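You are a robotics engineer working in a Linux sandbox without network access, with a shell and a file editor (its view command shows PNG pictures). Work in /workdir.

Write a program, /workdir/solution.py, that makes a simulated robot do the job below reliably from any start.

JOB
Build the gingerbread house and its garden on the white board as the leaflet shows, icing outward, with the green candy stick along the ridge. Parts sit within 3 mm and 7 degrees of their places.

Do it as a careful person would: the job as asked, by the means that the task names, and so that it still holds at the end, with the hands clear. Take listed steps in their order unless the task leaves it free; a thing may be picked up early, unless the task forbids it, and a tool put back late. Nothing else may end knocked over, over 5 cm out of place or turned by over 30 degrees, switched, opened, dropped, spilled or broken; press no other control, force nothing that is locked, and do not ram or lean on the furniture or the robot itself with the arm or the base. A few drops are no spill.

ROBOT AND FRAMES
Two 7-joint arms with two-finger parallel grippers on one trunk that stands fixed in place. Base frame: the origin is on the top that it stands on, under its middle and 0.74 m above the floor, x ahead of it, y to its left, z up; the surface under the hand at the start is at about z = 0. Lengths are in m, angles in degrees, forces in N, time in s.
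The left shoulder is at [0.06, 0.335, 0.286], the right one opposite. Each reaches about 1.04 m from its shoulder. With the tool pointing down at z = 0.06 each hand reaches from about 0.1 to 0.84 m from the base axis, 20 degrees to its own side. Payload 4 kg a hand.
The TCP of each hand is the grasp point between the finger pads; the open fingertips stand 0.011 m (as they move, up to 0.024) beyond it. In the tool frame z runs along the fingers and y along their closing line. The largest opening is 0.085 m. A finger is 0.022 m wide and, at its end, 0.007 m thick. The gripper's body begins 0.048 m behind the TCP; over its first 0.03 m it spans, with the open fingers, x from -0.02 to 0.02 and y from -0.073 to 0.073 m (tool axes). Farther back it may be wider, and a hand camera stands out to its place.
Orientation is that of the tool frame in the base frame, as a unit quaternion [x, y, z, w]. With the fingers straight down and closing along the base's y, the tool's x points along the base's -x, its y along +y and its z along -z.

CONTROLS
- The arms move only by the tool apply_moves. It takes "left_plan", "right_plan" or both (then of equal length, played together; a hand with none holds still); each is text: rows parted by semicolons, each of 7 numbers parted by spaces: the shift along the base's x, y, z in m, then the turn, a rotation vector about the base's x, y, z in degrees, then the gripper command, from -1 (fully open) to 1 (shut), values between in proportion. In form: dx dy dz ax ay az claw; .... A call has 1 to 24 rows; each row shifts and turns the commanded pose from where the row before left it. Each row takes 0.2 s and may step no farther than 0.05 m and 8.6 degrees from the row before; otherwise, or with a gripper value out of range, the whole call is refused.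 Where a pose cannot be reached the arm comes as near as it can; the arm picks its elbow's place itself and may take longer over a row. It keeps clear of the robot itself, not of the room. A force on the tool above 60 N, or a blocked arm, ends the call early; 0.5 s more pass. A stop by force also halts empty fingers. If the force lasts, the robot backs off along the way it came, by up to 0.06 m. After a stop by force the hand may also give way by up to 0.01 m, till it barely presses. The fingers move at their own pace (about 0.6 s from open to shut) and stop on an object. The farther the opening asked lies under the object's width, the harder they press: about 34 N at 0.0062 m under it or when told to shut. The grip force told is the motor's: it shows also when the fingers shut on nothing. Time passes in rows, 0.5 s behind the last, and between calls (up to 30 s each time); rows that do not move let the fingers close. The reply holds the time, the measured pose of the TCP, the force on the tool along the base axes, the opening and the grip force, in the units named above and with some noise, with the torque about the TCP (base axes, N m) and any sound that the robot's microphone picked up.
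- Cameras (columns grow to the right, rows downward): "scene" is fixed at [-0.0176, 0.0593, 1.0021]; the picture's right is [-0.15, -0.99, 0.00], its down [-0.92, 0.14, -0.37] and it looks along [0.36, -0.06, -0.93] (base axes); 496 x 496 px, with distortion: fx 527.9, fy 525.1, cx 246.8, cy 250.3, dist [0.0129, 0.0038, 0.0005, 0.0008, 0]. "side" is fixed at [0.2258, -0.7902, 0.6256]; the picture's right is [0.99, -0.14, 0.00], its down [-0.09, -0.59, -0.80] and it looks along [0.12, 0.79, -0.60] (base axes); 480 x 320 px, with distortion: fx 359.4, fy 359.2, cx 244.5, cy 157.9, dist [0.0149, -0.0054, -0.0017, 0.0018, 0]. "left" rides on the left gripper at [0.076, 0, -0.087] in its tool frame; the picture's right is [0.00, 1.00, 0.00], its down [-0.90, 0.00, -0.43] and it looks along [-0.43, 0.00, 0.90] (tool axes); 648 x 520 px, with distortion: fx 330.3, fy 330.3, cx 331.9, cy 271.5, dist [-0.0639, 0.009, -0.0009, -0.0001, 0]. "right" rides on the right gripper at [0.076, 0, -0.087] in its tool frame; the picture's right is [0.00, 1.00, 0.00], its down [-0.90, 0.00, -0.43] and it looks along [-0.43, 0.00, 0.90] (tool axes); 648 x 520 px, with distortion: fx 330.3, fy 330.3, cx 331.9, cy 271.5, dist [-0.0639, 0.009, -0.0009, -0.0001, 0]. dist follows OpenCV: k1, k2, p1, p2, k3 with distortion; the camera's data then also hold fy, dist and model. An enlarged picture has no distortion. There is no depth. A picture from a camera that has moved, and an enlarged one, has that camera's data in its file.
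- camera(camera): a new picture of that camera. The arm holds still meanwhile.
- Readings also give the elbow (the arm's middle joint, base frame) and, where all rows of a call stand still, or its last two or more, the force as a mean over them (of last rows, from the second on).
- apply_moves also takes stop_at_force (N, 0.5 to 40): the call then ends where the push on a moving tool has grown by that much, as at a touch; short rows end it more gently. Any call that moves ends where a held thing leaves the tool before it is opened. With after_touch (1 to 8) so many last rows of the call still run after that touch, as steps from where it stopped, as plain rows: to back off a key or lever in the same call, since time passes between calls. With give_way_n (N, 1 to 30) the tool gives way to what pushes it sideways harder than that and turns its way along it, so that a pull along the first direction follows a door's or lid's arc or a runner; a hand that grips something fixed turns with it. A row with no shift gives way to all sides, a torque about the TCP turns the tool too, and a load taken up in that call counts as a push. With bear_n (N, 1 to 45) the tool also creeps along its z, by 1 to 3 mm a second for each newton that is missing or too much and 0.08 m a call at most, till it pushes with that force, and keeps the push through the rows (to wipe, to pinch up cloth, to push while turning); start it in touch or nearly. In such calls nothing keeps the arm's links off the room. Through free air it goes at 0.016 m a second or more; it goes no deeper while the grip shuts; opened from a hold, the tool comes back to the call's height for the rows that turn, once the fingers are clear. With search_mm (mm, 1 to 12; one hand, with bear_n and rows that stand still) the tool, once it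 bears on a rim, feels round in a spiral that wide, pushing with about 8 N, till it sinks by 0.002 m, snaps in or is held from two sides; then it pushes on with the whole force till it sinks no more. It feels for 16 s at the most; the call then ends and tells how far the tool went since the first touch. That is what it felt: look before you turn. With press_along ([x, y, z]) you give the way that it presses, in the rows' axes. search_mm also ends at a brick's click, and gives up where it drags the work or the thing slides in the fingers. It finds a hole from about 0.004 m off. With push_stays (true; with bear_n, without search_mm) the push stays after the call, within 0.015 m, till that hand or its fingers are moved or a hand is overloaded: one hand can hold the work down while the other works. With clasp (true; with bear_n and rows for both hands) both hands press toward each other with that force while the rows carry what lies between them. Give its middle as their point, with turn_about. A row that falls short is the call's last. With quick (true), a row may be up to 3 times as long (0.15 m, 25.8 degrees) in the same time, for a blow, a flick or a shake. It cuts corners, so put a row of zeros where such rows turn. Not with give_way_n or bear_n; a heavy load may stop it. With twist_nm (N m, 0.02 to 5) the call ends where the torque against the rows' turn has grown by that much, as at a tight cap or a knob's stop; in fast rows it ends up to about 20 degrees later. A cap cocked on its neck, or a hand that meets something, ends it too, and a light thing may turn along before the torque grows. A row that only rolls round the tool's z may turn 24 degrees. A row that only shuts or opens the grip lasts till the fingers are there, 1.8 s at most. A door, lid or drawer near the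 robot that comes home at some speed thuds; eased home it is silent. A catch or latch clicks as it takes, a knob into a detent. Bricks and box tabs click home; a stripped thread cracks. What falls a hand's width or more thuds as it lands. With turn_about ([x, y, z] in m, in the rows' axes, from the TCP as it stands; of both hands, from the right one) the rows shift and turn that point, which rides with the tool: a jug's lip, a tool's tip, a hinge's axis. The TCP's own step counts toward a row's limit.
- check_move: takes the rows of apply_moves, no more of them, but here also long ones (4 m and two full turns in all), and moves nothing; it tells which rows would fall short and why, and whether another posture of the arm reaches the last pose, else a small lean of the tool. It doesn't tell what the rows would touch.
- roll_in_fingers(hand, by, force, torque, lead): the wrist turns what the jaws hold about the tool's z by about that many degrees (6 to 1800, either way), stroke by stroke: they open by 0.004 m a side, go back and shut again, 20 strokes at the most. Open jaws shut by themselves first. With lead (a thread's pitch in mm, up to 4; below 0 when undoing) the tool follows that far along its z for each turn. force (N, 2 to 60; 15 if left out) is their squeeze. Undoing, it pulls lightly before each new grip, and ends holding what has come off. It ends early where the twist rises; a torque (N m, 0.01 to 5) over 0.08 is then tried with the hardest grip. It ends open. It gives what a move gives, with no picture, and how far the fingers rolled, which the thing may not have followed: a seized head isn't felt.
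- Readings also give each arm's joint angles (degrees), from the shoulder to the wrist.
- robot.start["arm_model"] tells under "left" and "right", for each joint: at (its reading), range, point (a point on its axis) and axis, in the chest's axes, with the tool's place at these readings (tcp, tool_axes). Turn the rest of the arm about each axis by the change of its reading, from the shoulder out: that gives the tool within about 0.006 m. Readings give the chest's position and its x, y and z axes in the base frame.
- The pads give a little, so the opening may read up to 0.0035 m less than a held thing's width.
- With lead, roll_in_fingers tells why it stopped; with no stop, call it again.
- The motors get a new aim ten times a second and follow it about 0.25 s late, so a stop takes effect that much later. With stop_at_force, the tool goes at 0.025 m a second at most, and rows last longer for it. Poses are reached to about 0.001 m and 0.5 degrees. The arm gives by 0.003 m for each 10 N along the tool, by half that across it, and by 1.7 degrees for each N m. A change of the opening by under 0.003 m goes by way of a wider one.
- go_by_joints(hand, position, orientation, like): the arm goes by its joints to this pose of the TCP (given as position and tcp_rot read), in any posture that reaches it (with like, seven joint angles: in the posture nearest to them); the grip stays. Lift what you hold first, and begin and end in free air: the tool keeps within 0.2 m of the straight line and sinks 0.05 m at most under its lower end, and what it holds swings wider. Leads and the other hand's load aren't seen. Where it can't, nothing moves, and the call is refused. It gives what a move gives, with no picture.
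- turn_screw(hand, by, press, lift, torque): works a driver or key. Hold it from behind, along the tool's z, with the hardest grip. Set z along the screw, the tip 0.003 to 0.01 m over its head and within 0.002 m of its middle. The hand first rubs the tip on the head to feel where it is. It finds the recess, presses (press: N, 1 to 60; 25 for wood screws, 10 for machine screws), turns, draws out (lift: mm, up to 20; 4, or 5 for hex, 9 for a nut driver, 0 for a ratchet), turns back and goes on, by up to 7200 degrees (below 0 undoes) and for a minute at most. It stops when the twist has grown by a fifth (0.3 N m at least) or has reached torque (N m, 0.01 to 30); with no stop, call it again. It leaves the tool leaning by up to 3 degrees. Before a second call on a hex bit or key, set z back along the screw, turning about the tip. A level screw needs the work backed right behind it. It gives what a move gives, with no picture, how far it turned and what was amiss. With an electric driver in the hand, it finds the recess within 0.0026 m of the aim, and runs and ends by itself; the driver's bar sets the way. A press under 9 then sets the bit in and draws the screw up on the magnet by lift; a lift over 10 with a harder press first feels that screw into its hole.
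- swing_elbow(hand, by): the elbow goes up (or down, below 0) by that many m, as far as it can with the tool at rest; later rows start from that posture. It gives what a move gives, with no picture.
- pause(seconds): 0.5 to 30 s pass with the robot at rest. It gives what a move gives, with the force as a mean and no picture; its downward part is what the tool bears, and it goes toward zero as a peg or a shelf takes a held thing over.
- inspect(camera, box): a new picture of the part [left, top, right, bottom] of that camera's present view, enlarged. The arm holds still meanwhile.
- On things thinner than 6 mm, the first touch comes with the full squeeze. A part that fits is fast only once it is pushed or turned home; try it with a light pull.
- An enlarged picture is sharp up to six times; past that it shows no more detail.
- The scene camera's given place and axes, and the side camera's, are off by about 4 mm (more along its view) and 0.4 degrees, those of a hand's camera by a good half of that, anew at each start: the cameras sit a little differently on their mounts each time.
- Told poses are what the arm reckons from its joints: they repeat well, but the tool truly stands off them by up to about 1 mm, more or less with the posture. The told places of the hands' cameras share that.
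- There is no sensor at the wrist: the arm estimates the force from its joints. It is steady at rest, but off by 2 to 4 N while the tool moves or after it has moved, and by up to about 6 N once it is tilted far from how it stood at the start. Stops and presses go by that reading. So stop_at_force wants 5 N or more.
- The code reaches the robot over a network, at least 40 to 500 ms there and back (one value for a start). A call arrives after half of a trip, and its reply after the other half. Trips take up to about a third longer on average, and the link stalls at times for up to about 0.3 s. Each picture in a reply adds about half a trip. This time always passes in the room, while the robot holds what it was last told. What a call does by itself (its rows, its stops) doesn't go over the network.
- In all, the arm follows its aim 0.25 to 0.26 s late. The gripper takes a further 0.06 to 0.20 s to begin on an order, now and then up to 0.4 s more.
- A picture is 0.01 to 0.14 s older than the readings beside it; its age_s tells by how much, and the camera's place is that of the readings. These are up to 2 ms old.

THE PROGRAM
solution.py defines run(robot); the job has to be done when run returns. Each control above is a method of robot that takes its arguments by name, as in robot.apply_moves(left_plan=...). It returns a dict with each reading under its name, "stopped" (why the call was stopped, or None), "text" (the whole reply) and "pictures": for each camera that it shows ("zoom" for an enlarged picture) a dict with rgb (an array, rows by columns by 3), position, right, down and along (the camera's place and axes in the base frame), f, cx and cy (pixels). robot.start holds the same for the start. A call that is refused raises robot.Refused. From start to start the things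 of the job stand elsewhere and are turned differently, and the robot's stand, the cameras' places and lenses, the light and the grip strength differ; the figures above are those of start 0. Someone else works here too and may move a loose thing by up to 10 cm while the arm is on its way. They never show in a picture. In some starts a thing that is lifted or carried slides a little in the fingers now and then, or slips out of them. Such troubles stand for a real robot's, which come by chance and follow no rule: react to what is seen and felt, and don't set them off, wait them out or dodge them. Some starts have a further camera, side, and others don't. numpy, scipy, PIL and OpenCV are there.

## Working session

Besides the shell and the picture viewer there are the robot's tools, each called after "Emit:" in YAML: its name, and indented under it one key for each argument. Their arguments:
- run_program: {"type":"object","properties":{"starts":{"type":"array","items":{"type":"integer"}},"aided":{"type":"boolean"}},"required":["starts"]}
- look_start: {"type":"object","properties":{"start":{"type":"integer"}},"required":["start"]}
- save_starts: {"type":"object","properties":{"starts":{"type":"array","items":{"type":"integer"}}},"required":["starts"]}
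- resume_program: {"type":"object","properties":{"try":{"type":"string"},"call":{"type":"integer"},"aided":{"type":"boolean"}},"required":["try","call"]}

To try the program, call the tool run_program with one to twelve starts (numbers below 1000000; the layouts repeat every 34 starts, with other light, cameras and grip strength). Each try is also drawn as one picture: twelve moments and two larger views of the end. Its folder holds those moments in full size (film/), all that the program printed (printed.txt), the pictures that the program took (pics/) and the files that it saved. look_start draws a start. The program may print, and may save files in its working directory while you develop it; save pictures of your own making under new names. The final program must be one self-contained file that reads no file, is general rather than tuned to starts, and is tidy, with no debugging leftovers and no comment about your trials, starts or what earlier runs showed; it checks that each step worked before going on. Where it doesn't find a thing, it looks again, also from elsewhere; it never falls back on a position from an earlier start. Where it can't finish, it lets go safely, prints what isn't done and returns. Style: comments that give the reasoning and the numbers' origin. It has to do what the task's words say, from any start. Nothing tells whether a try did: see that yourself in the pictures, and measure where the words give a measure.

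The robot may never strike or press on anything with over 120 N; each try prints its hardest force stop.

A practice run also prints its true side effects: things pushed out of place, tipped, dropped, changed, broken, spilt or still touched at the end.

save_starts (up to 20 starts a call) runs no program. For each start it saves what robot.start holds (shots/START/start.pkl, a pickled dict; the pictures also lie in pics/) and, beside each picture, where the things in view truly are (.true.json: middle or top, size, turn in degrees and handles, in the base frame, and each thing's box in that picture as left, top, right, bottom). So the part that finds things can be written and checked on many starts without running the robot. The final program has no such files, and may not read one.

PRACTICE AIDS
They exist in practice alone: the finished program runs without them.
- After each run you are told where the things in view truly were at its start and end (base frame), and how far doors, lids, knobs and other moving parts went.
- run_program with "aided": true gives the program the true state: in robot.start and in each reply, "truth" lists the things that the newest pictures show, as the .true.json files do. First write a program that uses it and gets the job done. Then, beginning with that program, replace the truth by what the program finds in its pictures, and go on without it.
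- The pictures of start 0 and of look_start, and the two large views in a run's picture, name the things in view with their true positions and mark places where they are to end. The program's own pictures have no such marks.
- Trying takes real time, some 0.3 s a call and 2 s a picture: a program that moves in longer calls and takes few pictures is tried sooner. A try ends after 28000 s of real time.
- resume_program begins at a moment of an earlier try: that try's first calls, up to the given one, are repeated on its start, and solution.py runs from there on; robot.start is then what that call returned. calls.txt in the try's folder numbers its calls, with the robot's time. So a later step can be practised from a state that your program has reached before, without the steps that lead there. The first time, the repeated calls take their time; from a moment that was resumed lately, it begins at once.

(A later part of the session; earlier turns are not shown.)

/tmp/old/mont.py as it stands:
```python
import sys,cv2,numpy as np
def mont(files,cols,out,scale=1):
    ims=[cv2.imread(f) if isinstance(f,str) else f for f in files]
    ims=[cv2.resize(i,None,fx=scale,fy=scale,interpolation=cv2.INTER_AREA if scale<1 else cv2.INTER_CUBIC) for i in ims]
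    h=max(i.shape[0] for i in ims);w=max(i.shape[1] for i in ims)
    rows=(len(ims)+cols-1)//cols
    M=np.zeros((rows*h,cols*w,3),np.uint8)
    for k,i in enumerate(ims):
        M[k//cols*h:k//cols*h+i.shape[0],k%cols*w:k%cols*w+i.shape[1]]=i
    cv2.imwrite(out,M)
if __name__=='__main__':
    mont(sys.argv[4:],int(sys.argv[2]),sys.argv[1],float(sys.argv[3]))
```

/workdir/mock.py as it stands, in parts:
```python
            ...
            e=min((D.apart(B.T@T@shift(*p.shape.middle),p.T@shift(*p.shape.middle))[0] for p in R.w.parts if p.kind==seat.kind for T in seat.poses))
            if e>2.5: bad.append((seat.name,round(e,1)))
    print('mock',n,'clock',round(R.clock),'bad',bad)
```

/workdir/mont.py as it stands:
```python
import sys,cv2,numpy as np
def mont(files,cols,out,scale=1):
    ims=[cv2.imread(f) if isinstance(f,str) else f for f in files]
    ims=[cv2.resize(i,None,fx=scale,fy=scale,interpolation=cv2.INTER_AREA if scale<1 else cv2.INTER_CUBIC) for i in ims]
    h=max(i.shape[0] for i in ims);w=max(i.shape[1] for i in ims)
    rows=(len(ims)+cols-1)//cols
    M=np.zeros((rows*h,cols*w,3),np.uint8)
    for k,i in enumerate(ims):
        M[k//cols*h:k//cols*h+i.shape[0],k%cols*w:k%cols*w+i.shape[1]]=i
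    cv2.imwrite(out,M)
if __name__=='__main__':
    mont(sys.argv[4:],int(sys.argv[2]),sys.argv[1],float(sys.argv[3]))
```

```bash
cd /workdir; awk '$2>=285 && $2<=400' runs/999_start3/out.txt | cut -c1-170
```

```text
 181   288 f74  at [ 0. -0.  0.  0. -0.  0.]
 182   289 f74  grip 6.6 6.2 6.6 7.0
 187   302 f75   refit board 1.0 202 [-0.1 -0.4 -0.5  0.  -0.2 -0. ]
 187   302 f76  held 1.0 138 0.3 0.1 False
 190   305 f76   line [0 0 0] [0. 0. 0.]
 192   307 f76  in -1.0 [ 0.7 -0.2  0.7 -0.   0.   0. ]
 192   307 f77   refit board 1.0 289 [-0.1  0.  -0.   0.  -0.1 -0. ]
 192   307 f78   refit roof 1.0 121 [-0.2 -0.  -0.1  0.   0.1  0.1]
 192   307 f78   gap -0.8
 195   310 f79   refit board 1.0 467 [-0.  -0.   0.2 -0.   0.   0. ]
 195   310 f80   refit roof 1.0 163 [-0.1  0.1  0.1 -0.  -0.   0. ]
 195   310 f80  verify 1 [-0.1  0.1  0.1 -0.  -0.   0. ]
 195   310 f80  verify 1 [-0.1  0.1  0.1 -0.  -0.   0. ]
 195   310 f80 plan left roof 3.1 [('leave', 'left', 'left roof')] 6.6 [ 0.  0. -1.] [ 0.  0. 67.]
 200   319 f81   refit large rack 1.0 1816 [-0.1 -0.2  0.1 -0.1  0.   0.1]
 200   319 f82   refit large rack 1.0 1816 [ 0.  0. -0. -0.  0.  0.]
 200   319 f83   refit roof 1.0 269 [-0.  -0.  -0.1  0.   0.  -0. ]
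 202   324 f83  at [ 0. -0. -0. -0.  0.  0.]
 203   325 f83  grip 6.6 6.2 6.6 7.0
 207   331 f84   refit board 1.0 404 [ 0.1  0.3  0.2 -0.1  0.2 -0.1]
 207   331 f85  held 1.0 158 0.5 0.0 False
 210   335 f85   line [0 0 0] [-0. -0. -0.]
 212   337 f85  in -1.0 [-0.7  0.2  0.7 -0.  -0.  -0. ]
 212   337 f86   refit board 1.0 420 [-0. -0.  0. -0.  0. -0.]
 212   337 f87   refit roof 1.0 159 [-0.3  0.  -0.3 -0.  -0.  -0. ]
 212   337 f87   gap -1.0
 215   340 f88   refit board 1.0 677 [ 0.1  0.1  0.1 -0.   0.   0. ]
 215   340 f89   refit roof 1.0 208 [ 0.3 -0.2  0.  -0.   0.  -0. ]
 215   340 f89  verify 1 [ 0.3 -0.2  0.  -0.   0.  -0. ]
 215   340 f89  verify 1 [ 0.3 -0.2  0.  -0.   0.  -0. ]
 215   340 f89 plan candy stick 1.2 [('leave', 'left', 'candy stick')] 11 [-0.71  0.   -0.71] [ 3.  0. 81.]
 219   344 f90   refit small rack 0.99 777 [ 0.2  0.2 -0.5  0.   0.   0. ]
 219   344 f91   refit small rack 0.99 768 [ 0. -0.  0. -0. -0. -0.]
 219   344 f92   refit stick 0.99 226 [-0.2 -0.1  0.1 -1.4 -2.3  0. ]
 221   348 f92  at [-0.  0. -0.  0.  0. -0.]
 222   349 f92  grip 11.0 5.0 10.7 7.0
 227   359 f93   refit board 1.0 375 [-0.2 -0.2  0.1  0.1 -0.1  0.1]
 227   359 f94  held 0.98 194 0.8 0.5 False
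 230   362 f94   line [0 0 0] [-0. -0. -0.]
 232   364 f94  in -1.0 [-0.  0.  1.  0.  0. -0.]
 232   364 f95  held 1.0 206 1.4 0.3 False
 235   367 f96   refit board 1.0 471 [-0.1 -0.2  0.1 -0.   0.   0.1]
 235   367 f97   refit stick 0.89 297 [-0.4 -0.2 -0.1  0.1 -0.   0.5]
 235   367 f97  verify 1 [ 0.2 -0.2 -0.2  0.1 -0.   0.5]
 235   367 f97  verify 1 [ 0.2 -0.2 -0.2  0.1 -0.   0.5]
 235   367 f97 plan left fence 1.4 [('leave', 'right', 'left fence')] 6.6 [ 0.26  0.   -0.97] [-12.   0.  17.]
 243   381 f98   refit small rack 1.0 1053 [-0.3 -0.4  0.1 -0.1  0.   0. ]
 243   381 f99   refit small rack 1.0 1056 [-0.  0.  0. -0. -0.  0.]
 243   381 f100   refit fence 1.0 156 [0.3 0.1 0.  0.1 0.  0.1]
 245   386 f100  at [-0.  0.  0.  0.  0. -0.]
 246   387 f100  grip 6.6 6.2 6.7 7.0
 250   393 f101   refit board 1.0 322 [-0.   0.2  0.1 -0.1 -0.1  0. ]
 250   393 f102   refit board 1.0 321 [-0.   0.1  0.1 -0.  -0.   0. ]
 250   393 f103  held 1.0 85 0.4 0.1 False
 253   397 f103   line [0 0 0] [0. 0. 0.]
 255   399 f103  in -1.0 [-0. -0.  1.  0. -0.  0.]
 255   399 f104  held 1.0 73 0.5 0.6 False
```

```bash
cd /workdir; ls runs/032_start109 | head -30; ls runs/032_start109/film | head -30; cat dev.py
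```

```text
calls.txt
film
film.png
fits
log.txt
out.txt
pics
printed.txt
solution.py
state
00_0s.png
01_30s.png
02_67s.png
03_106s.png
04_153s.png
05_220s.png
06_342s.png
07_475s.png
08_618s.png
09_722s.png
10_848s.png
11_962s.png
import glob,pickle,time,json,sys
for _f in sorted(glob.glob('/workdir/src/*.py')): exec(compile(open(_f).read(),_f,'exec'))
np.set_printoptions(precision=2,suppress=True,linewidth=200)
def overlay(fit,k=0,scale=2,flip=False):
    e=fit.edges[k]; im=cv2.resize(e.view.rgb[:,:,::-1].astype(np.uint8),None,fx=scale,fy=scale,interpolation=cv2.INTER_CUBIC)
    m,w=fit.matches[k]
    for p,ww,d in zip(e.pixels,w,e.distinct):
        c=((0,255,0) if ww>0.12 else (0,0,255)) if d else ((255,255,0) if ww>0.12 else (255,0,255))
        cv2.circle(im,tuple(np.round(((p+.5)*scale-.5)*16).astype(int)),int(8*scale),c,-1,cv2.LINE_AA,4)
    return np.ascontiguousarray(im[::-1,::-1]) if flip else im
def tool(st,h): return pose(Rotation.from_quat(st[h+'_tcp_rot']).as_matrix(),1000*np.array(st[h+'_position']))
from mont import mont
def start(s): return pickle.load(open(f'/workdir/shots/{s}/start.pkl','rb'))
def truth_list(s):
    out={}
    for f in glob.glob(f'/workdir/shots/{s}/pics/*.true.json'):
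        for t in json.load(open(f))['things']: out[(t['name'],tuple(t['centre']))]=t
    return list(out.values())
def truth(things):
    """poses of board, racks, lollipop"""
    by={}
    for t in things: by.setdefault(t['name'],[]).append(t)
    c=lambda t:1000*np.array(t['centre'])
    R={}
    if 'slotted house board' in by: t=by['slotted house board'][0]; R['board']=flat(*c(t)[:2],t['yaw'],20)
    for n,off in (('gingerbread door gable',(0,23)),('gingerbread window gable',(0,-23))):
        if n in by: t=by[n][0]; R['large rack']=flat(*c(t)[:2],t['yaw'],22)@shift(*off)
    for n,off in (('gingerbread door piece',(30,115)),('pointed tree half',(30,-69)),('tabbed tree half',(30,-23))):
        if n in by: t=by[n][0]; R['small rack']=flat(*c(t)[:2],t['yaw'],22)@shift(*off)
    if 'lollipop' in by: R['lolli']=by['lollipop'][0]
    return R
def lolli_pose(t):
    c=1000*np.array(t['centre'])
    if t['tilt']<30 or t['tilt']>150: return shift(*c)@turn(x=180)@shift(z=-40)
    a=np.radians(t['yaw']-90); z=vec(np.cos(a)*.988,np.sin(a)*.988,.156)
    return level(pose(np.c_[z,z,z],c-40*z))
def true_room(s):
    S=start(s); R=truth(truth_list(s)); room=Room(S); room.unknown=[]
    for k in ('board','large rack','small rack'): room.things[k]=Thing(k,R[k])
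    room.things['leaflet']=Thing('leaflet',pickle.load(open('/workdir/leaflets.pkl','rb'))[s])
    for k,pl in RACK_PLACES.items(): room.parts+=[Thing(n,T,room.things[k],rack_seat(k,n,T)) for n,T in pl]
    if 'lolli' in R: room.parts.append(Thing('lollipop',lolli_pose(R['lolli'])))
    for a in room.arms: a.q=a.parked.copy(); a.T=a.chain.forward(a.q)[0][0]
    return room
def sub(p,*pairs):
    p='/workdir/src/'+p; s=open(p).read()
    for a,b in pairs:
        assert s.count(a)==1,(p,s.count(a),a); s=s.replace(a,b)
    open(p,'w').write(s)
import types as _types
_m=_types.ModuleType('sol'); sys.modules['sol']=_m
for _c in (Room,Arm,Thing,Shape,View,Chain,Seat): setattr(_m,_c.__name__,_c)
def load_fit(run,n):
    room,views,loose,widths,k=pickle.load(open(glob.glob(f'/workdir/runs/{run:03d}_*/fits/{n:03d}.pkl')[0],'rb'))
    for v in views: v.rgb=v.rgb.astype(np.float32)
    H=Job.__new__(Job); H.room=room
    return H,views,loose,widths,k
def load_room(run,s,n):
    room,views,loose,widths,k=pickle.load(open(f'/workdir/runs/{run:03d}_start{s}/fits/{n:03d}.pkl','rb'))
    for v in views: v.rgb=v.rgb.astype(np.float32)
    for t in list(room.things.values())+room.parts: t.shape=SHAPES[t.kind]
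    H=Job.__new__(Job); H.room=room
    return H,views,loose,widths,k
SEATS={s.name:s for g in STEPS for s in g}

_named = {**{("shape", k): v for k, v in SHAPES.items()}, **{("seat", s.name): s for g in STEPS for s in g}}
def _load(path):
    p = pickle.Unpickler(open(path, "rb")); p.persistent_load = _named.get; return p.load()
View.__setstate__ = lambda v, d: v.__dict__.update(d, rgb=d["rgb"].astype(np.float32))
def rundir(run,s=None): return glob.glob(f'/workdir/runs/{run:03d}_start{"*" if s is None else s}')[0]
def lf(run,s,n):
    room,views,loose,widths,*rest=_load(f'{rundir(run,s)}/fits/{n:03d}.pkl')
    if not hasattr(room,'unknown'): room.unknown=[]
    if not hasattr(room,'backdrop'): room.backdrop=Room(start(s%34)).backdrop
    for t in list(room.things.values())+room.parts: t.shape=SHAPES[t.kind]
    H=Job.__new__(Job); H.room=room
    return H,views,loose,widths,rest
def ls(run,s,n):
    H=Job.__new__(Job); H.room,H.scene,H.scene_error,_=_load(f'{rundir(run,s)}/state/{n:03d}.pkl'); return H
```

```bash
cd /workdir; export OMP_NUM_THREADS=1; sed -i 's/if e>2.5: bad.append((seat.name,round(e,1)))/if e>2.5: bad.append((seat.name,round(e,1),[(inv(B.T)@p.T@shift(*p.shape.middle))[:3,3].round(1) for p in R.w.parts if p.kind==seat.kind]))/' mock.py; ONLY="wall,gable,roof,stick" timeout 570 python mock.py 3 | tail -3;  grep -A14 "plan candy" runs/999_start3/out.txt | cut -c1-150
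```

```text
mock: collision left -6.2 at 258
187 the house and its garden are built
mock 3 clock 313 bad [('candy stick', np.float64(3.3), [array([-24.9,  25.2, 108.2])])]
 154   258 f62 plan candy stick 1.3 [('leave', 'left', 'candy stick')] 11 [-0.71  0.   -0.71] [ 3.  0. 81.]
 158   262 f63   refit small rack 1.0 594 [ 0.6 -0.3 -1.  -0.   0.1 -0.1]
 158   262 f64   refit small rack 1.0 593 [ 0.   0.   0.1 -0.1  0.  -0. ]
 158   262 f65   refit stick 1.0 227 [-0.1 -0.   0.  -1.2 -2.   0. ]
 160   267 f65  at [-0.  0.  0.  0.  0. -0.]
 161   268 f65  grip 11.0 5.0 10.7 7.0
 166   278 f66   refit board 1.0 484 [-0.1 -0.4  0.3  0.  -0.1  0.2]
 166   278 f67  held 0.98 194 0.8 0.6 False
 169   281 f67   line [0 0 0] [ 0. -0. -0.]
 171   283 f67  in -1.0 [ 0. -0.  1.  0. -0. -0.]
 171   283 f68  held 1.0 210 1.3 0.4 False
 174   286 f69   refit board 1.0 583 [-0.2 -0.1  0.1  0.   0.  -0. ]
 174   286 f70   refit stick 0.96 297 [-0.3 -0.2 -0.1  0.1 -0.   0.4]
 174   286 f70  verify 1 [ 0.1 -0.2 -0.2  0.1 -0.   0.4]
 174   286 f70  verify 1 [ 0.1 -0.2 -0.2  0.1 -0.   0.4]
```

Emit:
run_program:
  starts: [104,107,110,113,116,122,128,119,123,130,132,135]

```text
start 104: the program ran to its end; ended at 1042 s after 521 calls; force stops 0; side effects: none; picture: runs/037_start104/film.png
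truly, at the start (base frame, m): slotted house board middle [0.287, 0.049, 0.01], turned 117.0 degrees; gingerbread side wall middle [0.192, 0.409, 0.047], turned -114.0 degrees; gingerbread door gable middle [0.275, 0.371, 0.064], turned -114.0 degrees; gingerbread roof middle [0.359, 0.333, 0.056], turned -114.0 degrees; gingerbread fence middle [0.241, -0.185, 0.034], turned -90.0 degrees; candy cane middle [0.272, -0.26, 0.044], turned 0.0 degrees; gingerbread side wall middle [0.233, 0.39, 0.047], turned -114.0 degrees; gingerbread window gable middle [0.317, 0.352, 0.064], turned -114.0 degrees; gingerbread roof middle [0.401, 0.314, 0.056], turned -114.0 degrees; gingerbread fence middle [0.287, -0.185, 0.034], turned -90.0 degrees; candy cane middle [0.332, -0.26, 0.044], turned 0.0 degrees; gingerbread door piece middle [0.195, -0.185, 0.04], turned -90.0 degrees; tabbed tree half middle [0.333, -0.185, 0.048], turned -90.0 degrees; pointed tree half middle [0.379, -0.185, 0.051], turned -90.0 degrees; lollipop middle [0.326, -0.35, 0.008], turned 145.0 degrees; candy stick middle [0.38, -0.26, 0.069], turned 0.0 degrees
truly, at the end (base frame, m): slotted house board middle [0.287, 0.049, 0.01], turned 117.0 degrees; gingerbread side wall middle [0.259, 0.051, 0.045], turned -153.0 degrees; gingerbread door gable middle [0.317, 0.035, 0.073], turned 117.0 degrees; gingerbread roof middle [0.293, -0.016, 0.096], turned 27.0 degrees; gingerbread fence middle [0.396, 0.016, 0.032], turned -63.0 degrees; candy cane middle [0.33, 0.091, 0.046], turned 121.0 degrees; gingerbread side wall middle [0.295, -0.02, 0.045], turned 27.0 degrees; gingerbread window gable middle [0.237, -0.005, 0.073], turned -63.0 degrees; gingerbread roof middle [0.26, 0.046, 0.096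], turned -153.0 degrees; gingerbread fence middle [0.348, 0.112, 0.032], turned -63.0 degrees; candy cane middle [0.369, 0.014, 0.046], turned -67.0 degrees; gingerbread door piece middle [0.325, 0.04, 0.038], turned 117.0 degrees; tabbed tree half middle [0.217, 0.109, 0.046], turned -63.0 degrees; pointed tree half middle [0.217, 0.109, 0.06], turned 27.0 degrees; lollipop middle [0.298, 0.162, 0.046], turned -51.0 degrees; candy stick middle [0.276, 0.015, 0.132], turned 117.0 degrees
456 !! lollipop: it has slid in the fingers
521 the house and its garden are built

start 107: the program ran to its end; ended at 864 s after 430 calls; force stops 0; side effects: none; picture: runs/037_start107/film.png
truly, at the start (base frame, m): slotted house board middle [0.363, -0.102, 0.01], turned -80.0 degrees; gingerbread side wall middle [0.175, 0.15, 0.047], turned -83.0 degrees; gingerbread door gable middle [0.266, 0.161, 0.064], turned -83.0 degrees; gingerbread roof middle [0.358, 0.172, 0.056], turned -83.0 degrees; gingerbread fence middle [0.3, -0.348, 0.034], turned -89.0 degrees; candy cane middle [0.332, -0.423, 0.044], turned 1.0 degrees; gingerbread side wall middle [0.221, 0.156, 0.047], turned -83.0 degrees; gingerbread window gable middle [0.312, 0.167, 0.064], turned -83.0 degrees; gingerbread roof middle [0.403, 0.178, 0.056], turned -83.0 degrees; gingerbread fence middle [0.346, -0.347, 0.034], turned -89.0 degrees; candy cane middle [0.392, -0.422, 0.044], turned 1.0 degrees; gingerbread door piece middle [0.254, -0.349, 0.04], turned -89.0 degrees; tabbed tree half middle [0.392, -0.347, 0.048], turned -89.0 degrees; pointed tree half middle [0.437, -0.346, 0.051], turned -89.0 degrees; lollipop middle [0.085, -0.426, 0.008], turned 126.0 degrees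; candy stick middle [0.44, -0.421, 0.069], turned 1.0 degrees
truly, at the end (base frame, m): slotted house board middle [0.363, -0.102, 0.01], turned -80.0 degrees; gingerbread side wall middle [0.377, -0.033, 0.045], turned -171.0 degrees; gingerbread door gable middle [0.339, -0.08, 0.073], turned -81.0 degrees; gingerbread roof middle [0.377, -0.039, 0.096], turned -171.0 degrees; gingerbread fence middle [0.269, -0.038, 0.032], turned -81.0 degrees; candy cane middle [0.282, -0.04, 0.041], turned 146.0 degrees; gingerbread side wall middle [0.39, -0.112, 0.045], turned 9.0 degrees; gingerbread window gable middle [0.428, -0.066, 0.073], turned 100.0 degrees; gingerbread roof middle [0.39, -0.107, 0.096], turned 9.0 degrees; gingerbread fence middle [0.287, -0.144, 0.032], turned 99.0 degrees; candy cane middle [0.392, -0.422, 0.044], turned 1.0 degrees; gingerbread door piece middle [0.33, -0.082, 0.038], turned -80.0 degrees; tabbed tree half middle [0.412, -0.18, 0.046], turned -81.0 degrees; pointed tree half middle [0.412, -0.18, 0.06], turned -171.0 degrees; lollipop middle [0.085, -0.426, 0.008], turned 126.0 degrees; candy stick middle [0.384, -0.073, 0.132], turned -80.0 degrees
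413 !! left cane: it slipped out of the fingers
427 !! left cane: no arm can take it to its place
430 not done: left cane, right cane, lollipop

start 110: the program ran to its end; ended at 843 s after 494 calls; force stops 0; side effects: none; picture: runs/037_start110/film.png
truly, at the start (base frame, m): slotted house board middle [0.335, -0.043, 0.01], turned -11.0 degrees; gingerbread side wall middle [0.152, 0.221, 0.047], turned -81.0 degrees; gingerbread door gable middle [0.243, 0.236, 0.064], turned -81.0 degrees; gingerbread roof middle [0.334, 0.251, 0.056], turned -81.0 degrees; gingerbread fence middle [0.322, -0.301, 0.034], turned -73.0 degrees; candy cane middle [0.374, -0.363, 0.044], turned 17.0 degrees; gingerbread side wall middle [0.198, 0.228, 0.047], turned -81.0 degrees; gingerbread window gable middle [0.288, 0.243, 0.064], turned -81.0 degrees; gingerbread roof middle [0.379, 0.258, 0.056], turned -81.0 degrees; gingerbread fence middle [0.366, -0.287, 0.034], turned -73.0 degrees; candy cane middle [0.431, -0.346, 0.044], turned 17.0 degrees; gingerbread door piece middle [0.278, -0.314, 0.04], turned -73.0 degrees; tabbed tree half middle [0.41, -0.274, 0.048], turned -73.0 degrees; pointed tree half middle [0.454, -0.26, 0.051], turned -73.0 degrees; lollipop middle [0.044, -0.168, 0.008], turned -73.0 degrees; candy stick middle [0.477, -0.332, 0.069], turned 17.0 degrees
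truly, at the end (base frame, m): slotted house board middle [0.335, -0.043, 0.01], turned -11.0 degrees; gingerbread side wall middle [0.276, -0.006, 0.045], turned -101.0 degrees; gingerbread door gable middle [0.306, -0.058, 0.073], turned -10.0 degrees; gingerbread roof middle [0.28, -0.007, 0.096], turned -101.0 degrees; gingerbread fence middle [0.242, -0.108, 0.032], turned -11.0 degrees; candy cane middle [0.258, -0.087, 0.046], turned 170.0 degrees; gingerbread side wall middle [0.355, -0.021, 0.045], turned 79.0 degrees; gingerbread window gable middle [0.323, 0.031, 0.073], turned 169.0 degrees; gingerbread roof middle [0.349, -0.019, 0.096], turned 79.0 degrees; gingerbread fence middle [0.349, -0.129, 0.032], turned -11.0 degrees; candy cane middle [0.342, -0.104, 0.046], turned -12.0 degrees; gingerbread door piece middle [0.306, -0.067, 0.038], turned -11.0 degrees; tabbed tree half middle [0.425, -0.024, 0.046], turned -11.0 degrees; pointed tree half middle [0.425, -0.024, 0.06], turned -101.0 degrees; lollipop middle [0.417, -0.12, 0.046], turned -168.0 degrees; candy stick middle [0.315, -0.015, 0.132], turned 169.0 degrees
356 !! left cane: it didn't go in
494 the house and its garden are built

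start 113: the program ran to its end; ended at 856 s after 523 calls; force stops 0; side effects: none; picture: runs/037_start113/film.png
truly, at the start (base frame, m): slotted house board middle [0.306, -0.144, 0.01], turned 14.0 degrees; gingerbread side wall middle [0.164, 0.175, 0.047], turned -114.0 degrees; gingerbread door gable middle [0.248, 0.138, 0.064], turned -114.0 degrees; gingerbread roof middle [0.333, 0.101, 0.056], turned -114.0 degrees; gingerbread fence middle [0.241, -0.335, 0.034], turned -90.0 degrees; candy cane middle [0.273, -0.41, 0.044], turned 0.0 degrees; gingerbread side wall middle [0.206, 0.156, 0.047], turned -114.0 degrees; gingerbread window gable middle [0.291, 0.119, 0.064], turned -114.0 degrees; gingerbread roof middle [0.375, 0.082, 0.056], turned -114.0 degrees; gingerbread fence middle [0.287, -0.335, 0.034], turned -90.0 degrees; candy cane middle [0.333, -0.41, 0.044], turned 0.0 degrees; gingerbread door piece middle [0.195, -0.335, 0.04], turned -90.0 degrees; tabbed tree half middle [0.333, -0.335, 0.048], turned -90.0 degrees; pointed tree half middle [0.379, -0.335, 0.051], turned -90.0 degrees; lollipop middle [0.241, -0.516, 0.008], turned -94.0 degrees; candy stick middle [0.38, -0.41, 0.069], turned 0.0 degrees
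truly, at the end (base frame, m): slotted house board middle [0.306, -0.144, 0.01], turned 14.0 degrees; gingerbread side wall middle [0.314, -0.116, 0.045], turned 104.0 degrees; gingerbread door gable middle [0.286, -0.169, 0.073], turned 14.0 degrees; gingerbread roof middle [0.242, -0.133, 0.096], turned -76.0 degrees; gingerbread fence middle [0.248, -0.242, 0.032], turned -166.0 degrees; candy cane middle [0.318, 0.31, 0.004], turned -128.0 degrees; gingerbread side wall middle [0.237, -0.135, 0.045], turned -76.0 degrees; gingerbread window gable middle [0.265, -0.082, 0.073], turned -166.0 degrees; gingerbread roof middle [0.31, -0.118, 0.096], turned 104.0 degrees; gingerbread fence middle [0.353, -0.217, 0.032], turned -166.0 degrees; candy cane middle [0.333, -0.41, 0.044], turned 0.0 degrees; gingerbread door piece middle [0.288, -0.179, 0.038], turned 14.0 degrees; tabbed tree half middle [0.38, -0.09, 0.046], turned -166.0 degrees; pointed tree half middle [0.38, -0.09, 0.06], turned -76.0 degrees; lollipop middle [0.241, -0.516, 0.008], turned -94.0 degrees; candy stick middle [0.276, -0.126, 0.132], turned 14.0 degrees
486 !! left cane: it has slid in the fingers
490 !! left cane: no arm can take it to its place
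494 !! left cane: no arm can take it to its place
523 not done: left cane, right cane, lollipop

start 116: the program ran to its end; ended at 752 s after 414 calls; force stops 0; side effects: none; picture: runs/037_start116/film.png
truly, at the start (base frame, m): slotted house board middle [0.311, 0.004, 0.01], turned -46.0 degrees; gingerbread side wall middle [0.214, 0.296, 0.047], turned -97.0 degrees; gingerbread door gable middle [0.306, 0.285, 0.064], turned -97.0 degrees; gingerbread roof middle [0.397, 0.274, 0.056], turned -97.0 degrees; gingerbread fence middle [0.246, -0.23, 0.034], turned -91.0 degrees; candy cane middle [0.276, -0.305, 0.044], turned -1.0 degrees; gingerbread side wall middle [0.26, 0.29, 0.047], turned -97.0 degrees; gingerbread window gable middle [0.351, 0.279, 0.064], turned -97.0 degrees; gingerbread roof middle [0.443, 0.269, 0.056], turned -97.0 degrees; gingerbread fence middle [0.292, -0.231, 0.034], turned -91.0 degrees; candy cane middle [0.336, -0.307, 0.044], turned -1.0 degrees; gingerbread door piece middle [0.2, -0.229, 0.04], turned -91.0 degrees; tabbed tree half middle [0.338, -0.232, 0.048], turned -91.0 degrees; pointed tree half middle [0.384, -0.233, 0.051], turned -91.0 degrees; lollipop middle [0.256, -0.387, 0.008], turned 41.0 degrees; candy stick middle [0.384, -0.308, 0.069], turned -1.0 degrees
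truly, at the end (base frame, m): slotted house board middle [0.311, 0.004, 0.01], turned -46.0 degrees; gingerbread side wall middle [0.284, 0.069, 0.045], turned -136.0 degrees; gingerbread door gable middle [0.279, 0.009, 0.073], turned -46.0 degrees; gingerbread roof middle [0.288, 0.066, 0.096], turned -136.0 degrees; gingerbread fence middle [0.271, -0.073, 0.032], turned 134.0 degrees; candy cane middle [0.222, 0.014, 0.046], turned 133.0 degrees; gingerbread side wall middle [0.339, 0.011, 0.045], turned 44.0 degrees; gingerbread window gable middle [0.344, 0.071, 0.073], turned 134.0 degrees; gingerbread roof middle [0.335, 0.015, 0.096], turned 44.0 degrees; gingerbread fence middle [0.197, 0.004, 0.032], turned -46.0 degrees; candy cane middle [0.281, -0.049, 0.046], turned -47.0 degrees; gingerbread door piece middle [0.273, 0.002, 0.038], turned -46.0 degrees; tabbed tree half middle [0.395, -0.033, 0.046], turned -46.0 degrees; pointed tree half middle [0.395, -0.032, 0.06], turned -136.0 degrees; lollipop middle [0.332, -0.104, 0.046], turned -126.0 degrees; candy stick middle [0.311, 0.039, 0.132], turned 134.0 degrees
414 the house and its garden are built

start 122: the program ran to its end; ended at 908 s after 477 calls; force stops 0; side effects: none; picture: runs/037_start122/film.png
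truly, at the start (base frame, m): slotted house board middle [0.418, 0.033, 0.01], turned 179.0 degrees; gingerbread side wall middle [0.27, 0.236, 0.047], turned -86.0 degrees; gingerbread door gable middle [0.361, 0.243, 0.064], turned -86.0 degrees; gingerbread roof middle [0.453, 0.25, 0.056], turned -86.0 degrees; gingerbread fence middle [0.23, -0.229, 0.034], turned -88.0 degrees; candy cane middle [0.264, -0.303, 0.044], turned 2.0 degrees; gingerbread side wall middle [0.316, 0.24, 0.047], turned -86.0 degrees; gingerbread window gable middle [0.407, 0.247, 0.064], turned -86.0 degrees; gingerbread roof middle [0.499, 0.254, 0.056], turned -86.0 degrees; gingerbread fence middle [0.276, -0.228, 0.034], turned -88.0 degrees; candy cane middle [0.324, -0.301, 0.044], turned 2.0 degrees; gingerbread door piece middle [0.184, -0.231, 0.04], turned -88.0 degrees; tabbed tree half middle [0.322, -0.226, 0.048], turned -88.0 degrees; pointed tree half middle [0.368, -0.225, 0.051], turned -88.0 degrees; lollipop middle [0.202, -0.095, 0.008], turned -137.0 degrees; candy stick middle [0.371, -0.3, 0.069], turned 2.0 degrees
truly, at the end (base frame, m): slotted house board middle [0.418, 0.033, 0.01], turned 179.0 degrees; gingerbread side wall middle [0.402, 0.009, 0.045], turned -91.0 degrees; gingerbread door gable middle [0.444, 0.053, 0.073], turned 178.0 degrees; gingerbread roof middle [0.477, 0.007, 0.096], turned 88.0 degrees; gingerbread fence middle [0.499, 0.113, 0.032], turned -1.0 degrees; candy cane middle [0.402, 0.088, 0.046], turned -163.0 degrees; gingerbread side wall middle [0.482, 0.007, 0.045], turned 89.0 degrees; gingerbread window gable middle [0.441, -0.037, 0.073], turned -2.0 degrees; gingerbread roof middle [0.408, 0.009, 0.096], turned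 -92.0 degrees; gingerbread fence middle [0.391, 0.116, 0.032], turned -2.0 degrees; candy cane middle [0.487, 0.089, 0.046], turned -5.0 degrees; gingerbread door piece middle [0.444, 0.062, 0.038], turned 179.0 degrees; tabbed tree half middle [0.332, 0.001, 0.046], turned -1.0 degrees; pointed tree half middle [0.332, 0.0, 0.06], turned -91.0 degrees; lollipop middle [0.202, -0.095, 0.008], turned -137.0 degrees; candy stick middle [0.442, 0.008, 0.132], turned 178.0 degrees
308 !! right roof: it has slid in the fingers
471 !! right cane: no arm can take it to its place
477 !! right cane: no arm can take it to its place
477 not done: right cane, lollipop

start 128: the program ran to its end; ended at 885 s after 461 calls; force stops 0; side effects: none; picture: runs/037_start128/film.png
truly, at the start (base frame, m): slotted house board middle [0.339, -0.044, 0.01], turned -95.0 degrees; gingerbread side wall middle [0.187, 0.29, 0.047], turned -114.0 degrees; gingerbread door gable middle [0.27, 0.252, 0.064], turned -114.0 degrees; gingerbread roof middle [0.354, 0.214, 0.056], turned -114.0 degrees; gingerbread fence middle [0.25, -0.256, 0.034], turned -101.0 degrees; candy cane middle [0.266, -0.336, 0.044], turned -11.0 degrees; gingerbread side wall middle [0.229, 0.271, 0.047], turned -114.0 degrees; gingerbread window gable middle [0.312, 0.233, 0.064], turned -114.0 degrees; gingerbread roof middle [0.396, 0.195, 0.056], turned -114.0 degrees; gingerbread fence middle [0.295, -0.266, 0.034], turned -101.0 degrees; candy cane middle [0.325, -0.348, 0.044], turned -11.0 degrees; gingerbread door piece middle [0.205, -0.247, 0.04], turned -101.0 degrees; tabbed tree half middle [0.34, -0.275, 0.048], turned -101.0 degrees; pointed tree half middle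 [0.385, -0.284, 0.051], turned -101.0 degrees; lollipop middle [0.397, -0.352, 0.062], turned 118.0 degrees; candy stick middle [0.371, -0.358, 0.069], turned -11.0 degrees
truly, at the end (base frame, m): slotted house board middle [0.339, -0.044, 0.01], turned -95.0 degrees; gingerbread side wall middle [0.37, 0.019, 0.045], turned 175.0 degrees; gingerbread door gable middle [0.322, -0.018, 0.073], turned -95.0 degrees; gingerbread roof middle [0.37, 0.013, 0.096], turned 175.0 degrees; gingerbread fence middle [0.264, 0.041, 0.032], turned -95.0 degrees; candy cane middle [0.286, 0.028, 0.046], turned 86.0 degrees; gingerbread side wall middle [0.363, -0.061, 0.045], turned -5.0 degrees; gingerbread window gable middle [0.411, -0.025, 0.073], turned 85.0 degrees; gingerbread roof middle [0.364, -0.056, 0.096], turned -5.0 degrees; gingerbread fence middle [0.255, -0.067, 0.032], turned 86.0 degrees; candy cane middle [0.28, -0.057, 0.046], turned -94.0 degrees; gingerbread door piece middle [0.312, -0.017, 0.038], turned -95.0 degrees; tabbed tree half middle [0.368, -0.131, 0.046], turned -95.0 degrees; pointed tree half middle [0.368, -0.131, 0.06], turned -5.0 degrees; lollipop middle [0.272, -0.134, 0.046], turned -92.0 degrees; candy stick middle [0.367, -0.022, 0.132], turned 85.0 degrees
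461 the house and its garden are built

start 119: the program ran to its end; ended at 721 s after 417 calls; force stops 0; side effects: none; picture: runs/037_start119/film.png
truly, at the start (base frame, m): slotted house board middle [0.338, -0.105, 0.01], turned -16.0 degrees; gingerbread side wall middle [0.074, 0.181, 0.047], turned -95.0 degrees; gingerbread door gable middle [0.166, 0.173, 0.064], turned -95.0 degrees; gingerbread roof middle [0.258, 0.165, 0.056], turned -95.0 degrees; gingerbread fence middle [0.241, -0.335, 0.034], turned -90.0 degrees; candy cane middle [0.272, -0.41, 0.044], turned 0.0 degrees; gingerbread side wall middle [0.12, 0.177, 0.047], turned -95.0 degrees; gingerbread window gable middle [0.212, 0.169, 0.064], turned -95.0 degrees; gingerbread roof middle [0.303, 0.161, 0.056], turned -95.0 degrees; gingerbread fence middle [0.287, -0.335, 0.034], turned -90.0 degrees; candy cane middle [0.332, -0.41, 0.044], turned 0.0 degrees; gingerbread door piece middle [0.195, -0.335, 0.04], turned -90.0 degrees; tabbed tree half middle [0.333, -0.335, 0.048], turned -90.0 degrees; pointed tree half middle [0.379, -0.335, 0.051], turned -90.0 degrees; lollipop middle [0.206, -0.487, 0.008], turned 133.0 degrees; candy stick middle [0.38, -0.41, 0.069], turned 0.0 degrees
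truly, at the end (base frame, m): slotted house board middle [0.338, -0.105, 0.01], turned -16.0 degrees; gingerbread side wall middle [0.282, -0.063, 0.045], turned -106.0 degrees; gingerbread door gable middle [0.309, -0.117, 0.073], turned -15.0 degrees; gingerbread roof middle [0.354, -0.083, 0.096], turned 74.0 degrees; gingerbread fence middle [0.24, -0.163, 0.032], turned -15.0 degrees; candy cane middle [0.257, -0.142, 0.046], turned 165.0 degrees; gingerbread side wall middle [0.359, -0.084, 0.045], turned 74.0 degrees; gingerbread window gable middle [0.333, -0.031, 0.073], turned 165.0 degrees; gingerbread roof middle [0.287, -0.065, 0.096], turned -106.0 degrees; gingerbread fence middle [0.344, -0.192, 0.032], turned 164.0 degrees; candy cane middle [0.34, -0.166, 0.046], turned -17.0 degrees; gingerbread door piece middle [0.307, -0.126, 0.038], turned -16.0 degrees; tabbed tree half middle [0.43, -0.094, 0.046], turned -16.0 degrees; pointed tree half middle [0.43, -0.094, 0.06], turned -106.0 degrees; lollipop middle [0.413, -0.188, 0.046], turned -179.0 degrees; candy stick middle [0.32, -0.075, 0.132], turned 165.0 degrees
417 the house and its garden are built

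start 123: the program ran to its end; ended at 870 s after 430 calls; force stops 0; side effects: none; picture: runs/037_start123/film.png
truly, at the start (base frame, m): slotted house board middle [0.348, -0.052, 0.01], turned 179.0 degrees; gingerbread side wall middle [0.15, 0.158, 0.047], turned -77.0 degrees; gingerbread door gable middle [0.24, 0.179, 0.064], turned -77.0 degrees; gingerbread roof middle [0.329, 0.201, 0.056], turned -77.0 degrees; gingerbread fence middle [0.243, -0.293, 0.034], turned -67.0 degrees; candy cane middle [0.301, -0.35, 0.044], turned 23.0 degrees; gingerbread side wall middle [0.195, 0.169, 0.047], turned -77.0 degrees; gingerbread window gable middle [0.285, 0.19, 0.064], turned -77.0 degrees; gingerbread roof middle [0.374, 0.211, 0.056], turned -77.0 degrees; gingerbread fence middle [0.285, -0.275, 0.034], turned -67.0 degrees; candy cane middle [0.356, -0.327, 0.044], turned 23.0 degrees; gingerbread door piece middle [0.2, -0.311, 0.04], turned -67.0 degrees; tabbed tree half middle [0.327, -0.257, 0.048], turned -67.0 degrees; pointed tree half middle [0.37, -0.24, 0.051], turned -67.0 degrees; lollipop middle [0.122, -0.1, 0.008], turned -15.0 degrees; candy stick middle [0.4, -0.308, 0.069], turned 23.0 degrees
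truly, at the end (base frame, m): slotted house board middle [0.348, -0.052, 0.01], turned 179.0 degrees; gingerbread side wall middle [0.333, -0.076, 0.045], turned -92.0 degrees; gingerbread door gable middle [0.374, -0.032, 0.073], turned 178.0 degrees; gingerbread roof middle [0.338, -0.076, 0.096], turned -92.0 degrees; gingerbread fence middle [0.321, 0.031, 0.032], turned -1.0 degrees; candy cane middle [0.418, 0.005, 0.046], turned -1.0 degrees; gingerbread side wall middle [0.413, -0.079, 0.045], turned 88.0 degrees; gingerbread window gable middle [0.371, -0.122, 0.073], turned -2.0 degrees; gingerbread roof middle [0.407, -0.079, 0.096], turned 88.0 degrees; gingerbread fence middle [0.429, 0.028, 0.032], turned 179.0 degrees; candy cane middle [0.332, 0.005, 0.046], turned -177.0 degrees; gingerbread door piece middle [0.374, -0.023, 0.038], turned 178.0 degrees; tabbed tree half middle [0.263, -0.085, 0.046], turned -1.0 degrees; pointed tree half middle [0.263, -0.085, 0.06], turned -91.0 degrees; lollipop middle [0.255, 0.01, 0.046], turned -19.0 degrees; candy stick middle [0.373, -0.077, 0.132], turned -2.0 degrees
430 the house and its garden are built

start 130: the program ran to its end; ended at 1503 s after 765 calls; force stops 0; side effects: gh lolly broken; picture: runs/037_start130/film.png
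truly, at the start (base frame, m): slotted house board middle [0.293, -0.102, 0.01], turned -93.0 degrees; gingerbread side wall middle [0.143, 0.171, 0.047], turned -84.0 degrees; gingerbread door gable middle [0.234, 0.18, 0.064], turned -84.0 degrees; gingerbread roof middle [0.326, 0.19, 0.056], turned -84.0 degrees; gingerbread fence middle [0.231, -0.386, 0.034], turned -84.0 degrees; candy cane middle [0.27, -0.457, 0.044], turned 6.0 degrees; gingerbread side wall middle [0.189, 0.176, 0.047], turned -84.0 degrees; gingerbread window gable middle [0.28, 0.185, 0.064], turned -84.0 degrees; gingerbread roof middle [0.372, 0.194, 0.056], turned -84.0 degrees; gingerbread fence middle [0.277, -0.381, 0.034], turned -84.0 degrees; candy cane middle [0.33, -0.451, 0.044], turned 6.0 degrees; gingerbread door piece middle [0.186, -0.391, 0.04], turned -84.0 degrees; tabbed tree half middle [0.323, -0.376, 0.048], turned -84.0 degrees; pointed tree half middle [0.368, -0.371, 0.051], turned -84.0 degrees; lollipop middle [0.475, -0.451, 0.008], turned -37.0 degrees; candy stick middle [0.378, -0.446, 0.069], turned 6.0 degrees
truly, at the end (base frame, m): slotted house board middle [0.293, -0.102, 0.01], turned -93.0 degrees; gingerbread side wall middle [0.317, -0.119, 0.045], turned -3.0 degrees; gingerbread door gable middle [0.275, -0.077, 0.073], turned -93.0 degrees; gingerbread roof middle [0.318, -0.114, 0.096], turned -3.0 degrees; gingerbread fence middle [0.209, -0.126, 0.032], turned 87.0 degrees; candy cane middle [0.239, -0.031, 0.046], turned 87.0 degrees; gingerbread side wall middle [0.322, -0.039, 0.045], turned 177.0 degrees; gingerbread window gable middle [0.364, -0.082, 0.073], turned 87.0 degrees; gingerbread roof middle [0.321, -0.044, 0.096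], turned 177.0 degrees; gingerbread fence middle [0.215, -0.019, 0.032], turned 87.0 degrees; candy cane middle [0.234, -0.117, 0.046], turned -94.0 degrees; gingerbread door piece middle [0.265, -0.076, 0.038], turned -93.0 degrees; tabbed tree half middle [0.323, -0.189, 0.046], turned -93.0 degrees; pointed tree half middle [0.323, -0.189, 0.06], turned -3.0 degrees; lollipop middle [0.259, -0.134, 0.026], turned -87.0 degrees; candy stick middle [0.319, -0.079, 0.132], turned 87.0 degrees
507 !! lollipop: it has slid in the fingers
581 !! lollipop: it didn't go in
659 !! lollipop: the fingers closed to 20.4 mm
672 !! lollipop: the fingers closed to 20.4 mm
685 !! lollipop: the fingers closed to 20.4 mm
700 !! lollipop: the fingers closed to 20.0 mm
717 !! lollipop: it slipped out of the fingers
ABORT

start 132: the program ran to its end; ended at 797 s after 438 calls; force stops 0; side effects: none; picture: runs/037_start132/film.png
truly, at the start (base frame, m): slotted house board middle [0.246, -0.001, 0.01], turned -16.0 degrees; gingerbread side wall middle [0.225, 0.307, 0.047], turned -107.0 degrees; gingerbread door gable middle [0.313, 0.28, 0.064], turned -107.0 degrees; gingerbread roof middle [0.401, 0.252, 0.056], turned -107.0 degrees; gingerbread fence middle [0.245, -0.211, 0.034], turned -94.0 degrees; candy cane middle [0.271, -0.288, 0.044], turned -4.0 degrees; gingerbread side wall middle [0.269, 0.293, 0.047], turned -107.0 degrees; gingerbread window gable middle [0.357, 0.266, 0.064], turned -107.0 degrees; gingerbread roof middle [0.445, 0.238, 0.056], turned -107.0 degrees; gingerbread fence middle [0.291, -0.215, 0.034], turned -94.0 degrees; candy cane middle [0.331, -0.293, 0.044], turned -4.0 degrees; gingerbread door piece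 middle [0.199, -0.208, 0.04], turned -94.0 degrees; tabbed tree half middle [0.337, -0.218, 0.048], turned -94.0 degrees; pointed tree half middle [0.383, -0.221, 0.051], turned -94.0 degrees; lollipop middle [0.408, -0.379, 0.008], turned 51.0 degrees; candy stick middle [0.378, -0.296, 0.069], turned -4.0 degrees
truly, at the end (base frame, m): slotted house board middle [0.246, -0.001, 0.01], turned -16.0 degrees; gingerbread side wall middle [0.191, 0.042, 0.045], turned -107.0 degrees; gingerbread door gable middle [0.216, -0.012, 0.073], turned -17.0 degrees; gingerbread roof middle [0.263, 0.021, 0.096], turned 73.0 degrees; gingerbread fence middle [0.251, -0.088, 0.032], turned 164.0 degrees; candy cane middle [0.247, -0.06, 0.046], turned -13.0 degrees; gingerbread side wall middle [0.268, 0.019, 0.045], turned 73.0 degrees; gingerbread window gable middle [0.242, 0.074, 0.073], turned 163.0 degrees; gingerbread roof middle [0.196, 0.041, 0.096], turned -107.0 degrees; gingerbread fence middle [0.147, -0.057, 0.032], turned -16.0 degrees; candy cane middle [0.166, -0.037, 0.046], turned 160.0 degrees; gingerbread door piece middle [0.213, -0.022, 0.038], turned -16.0 degrees; tabbed tree half middle [0.338, 0.009, 0.046], turned -16.0 degrees; pointed tree half middle [0.338, 0.008, 0.06], turned -106.0 degrees; lollipop middle [0.321, -0.083, 0.046], turned -150.0 degrees; candy stick middle [0.229, 0.031, 0.132], turned -17.0 degrees
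68 !! left wall: it has slid in the fingers
438 the house and its garden are built

start 135: the program ran to its end; ended at 800 s after 420 calls; force stops 0; side effects: none; picture: runs/037_start135/film.png
truly, at the start (base frame, m): slotted house board middle [0.29, -0.002, 0.01], turned 177.0 degrees; gingerbread side wall middle [0.196, 0.239, 0.047], turned -95.0 degrees; gingerbread door gable middle [0.288, 0.231, 0.064], turned -95.0 degrees; gingerbread roof middle [0.38, 0.223, 0.056], turned -95.0 degrees; gingerbread fence middle [0.266, -0.181, 0.034], turned -92.0 degrees; candy cane middle [0.295, -0.257, 0.044], turned -2.0 degrees; gingerbread side wall middle [0.242, 0.235, 0.047], turned -95.0 degrees; gingerbread window gable middle [0.334, 0.227, 0.064], turned -95.0 degrees; gingerbread roof middle [0.426, 0.22, 0.056], turned -95.0 degrees; gingerbread fence middle [0.312, -0.183, 0.034], turned -92.0 degrees; candy cane middle [0.355, -0.259, 0.044], turned -2.0 degrees; gingerbread door piece middle [0.22, -0.18, 0.04], turned -92.0 degrees; tabbed tree half middle [0.357, -0.184, 0.048], turned -92.0 degrees; pointed tree half middle [0.403, -0.185, 0.051], turned -92.0 degrees; lollipop middle [0.03, -0.119, 0.008], turned -79.0 degrees; candy stick middle [0.402, -0.26, 0.069], turned -2.0 degrees
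truly, at the end (base frame, m): slotted house board middle [0.29, -0.002, 0.01], turned 177.0 degrees; gingerbread side wall middle [0.274, -0.027, 0.045], turned -93.0 degrees; gingerbread door gable middle [0.316, 0.016, 0.073], turned 177.0 degrees; gingerbread roof middle [0.349, -0.031, 0.096], turned 87.0 degrees; gingerbread fence middle [0.265, 0.081, 0.032], turned 177.0 degrees; candy cane middle [0.36, 0.052, 0.046], turned -2.0 degrees; gingerbread side wall middle [0.354, -0.031, 0.045], turned 87.0 degrees; gingerbread window gable middle [0.312, -0.074, 0.073], turned -3.0 degrees; gingerbread roof middle [0.279, -0.026, 0.096], turned -93.0 degrees; gingerbread fence middle [0.372, 0.076, 0.032], turned -3.0 degrees; candy cane middle [0.274, 0.055, 0.046], turned -180.0 degrees; gingerbread door piece middle [0.316, 0.026, 0.038], turned 177.0 degrees; tabbed tree half middle [0.203, -0.034, 0.046], turned 178.0 degrees; pointed tree half middle [0.203, -0.033, 0.06], turned -92.0 degrees; lollipop middle [0.2, 0.061, 0.046], turned -40.0 degrees; candy stick middle [0.314, -0.031, 0.132], turned 177.0 degrees
420 the house and its garden are built
```

```bash
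cd /workdir; cat lg.py; awk '$1>=385' runs/037_start107/out.txt | cut -c1-220
```

```text
import sys,re,glob
def calls(run,s):
    t=open(f'/workdir/runs/{run:03d}_start{s}/log.txt').read()
    out={}
    for m in re.finditer(r'^(\d+) (\w+) (\{.*?)\n -> (.*?)(?=^\d+ \w+ \{|\Z)',t,re.S|re.M):
        out[int(m[1])]=(m[2],m[3],m[4])
    return out
if __name__=='__main__':
    c=calls(int(sys.argv[1]),int(sys.argv[2])); pat=sys.argv[3]
    for a in sys.argv[4:]:
        lo,_,hi=a.partition('-')
        for n in range(int(lo),int(hi or lo)+1):
            k,args,text=c[n]
            print(n,k,' | '.join(l.replace('left_','l ').replace('right_','r ') for l in text.splitlines() if re.search(pat,l) or not re.match(r'(left|right|chest|clock)',l)))
 385   766 f146   line [-1.1 -1.9  0. ] [ 0.4 -0.5  0.4]
 387   768 f146  in 15.0 [ -1.9   0.5 -15.1  -0.2  -0.2  -0. ]
 387   768 f147  held 0.8 204 0.5 7.7 False
 389   770 f148  held 0.88 204 0.6 7.6 False
 394   778 f148   line [ 2.2 -0.   0. ] [0.3 0.4 0.4]
 396   780 f148  in 15.1 [  0.8  -1.7 -15.1   0.1  -0.1   0.2]
 396   780 f149  held 0.83 204 0.5 7.8 False
 398   782 f150  held 0.92 204 0.5 7.5 False
 401   788 f150   line [-1.1  1.9  0. ] [ 0. -0.  0.]
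 403   790 f150  in 14.9 [  1.8   1.2 -14.9  -0.   -0.1  -0.3]
 403   790 f151  held 0.79 201 0.5 7.7 False
 405   792 f152  held 0.9 204 0.6 7.8 False
 408   798 f152   line [-1.1 -1.9  0. ] [ 0.1 -0.3 -0.1]
 410   799 f152  in 15.0 [ -2.    0.5 -15.    0.   -0.1   0.1]
 410   799 f153  held 0.81 204 0.6 7.5 False
 412   802 f154  held 0.88 204 0.6 7.3 False
 413   805 f154 !! left cane: it slipped out of the fingers
 419   819 f154 over board 0.93 0.94 [3. 1.]
 419   819 f154 over large rack 1.0 1.0 [5. 1.]
 419   819 f154 over small rack 1.0 1.0 [3. 1.]
 419   819 f154 over leaflet 1.0 1.0 [2. 0.]
 420   819 f154  strays [((1.3), array([305., -54.,  15.])), (1.2, array([293., -42.,  69.]))]
 427   840 f155   refit board 0.97 622 [ 1.7 -0.8 -0.5  0.  -0.3 -0.2]
 427   840 f156   refit board 0.98 648 [ 3.2 -0.7  0.3  0.1 -0.3  0. ]
 427   840 f190  made out cane [0.38 0.37 0.35 0.36 0.26 0.38 0.47 0.42 0.25 0.86 0.71 0.86 0.86 0.86 0.64 0.43 0.5 ] [321. -52.  47.] [-0.99 -0.02  0.13]
 427   840 f190 !! left cane: no arm can take it to its place
 430   863 f190 not done: left cane, right cane, lollipop
 430   863 f190 real 1342 cpu 102
```

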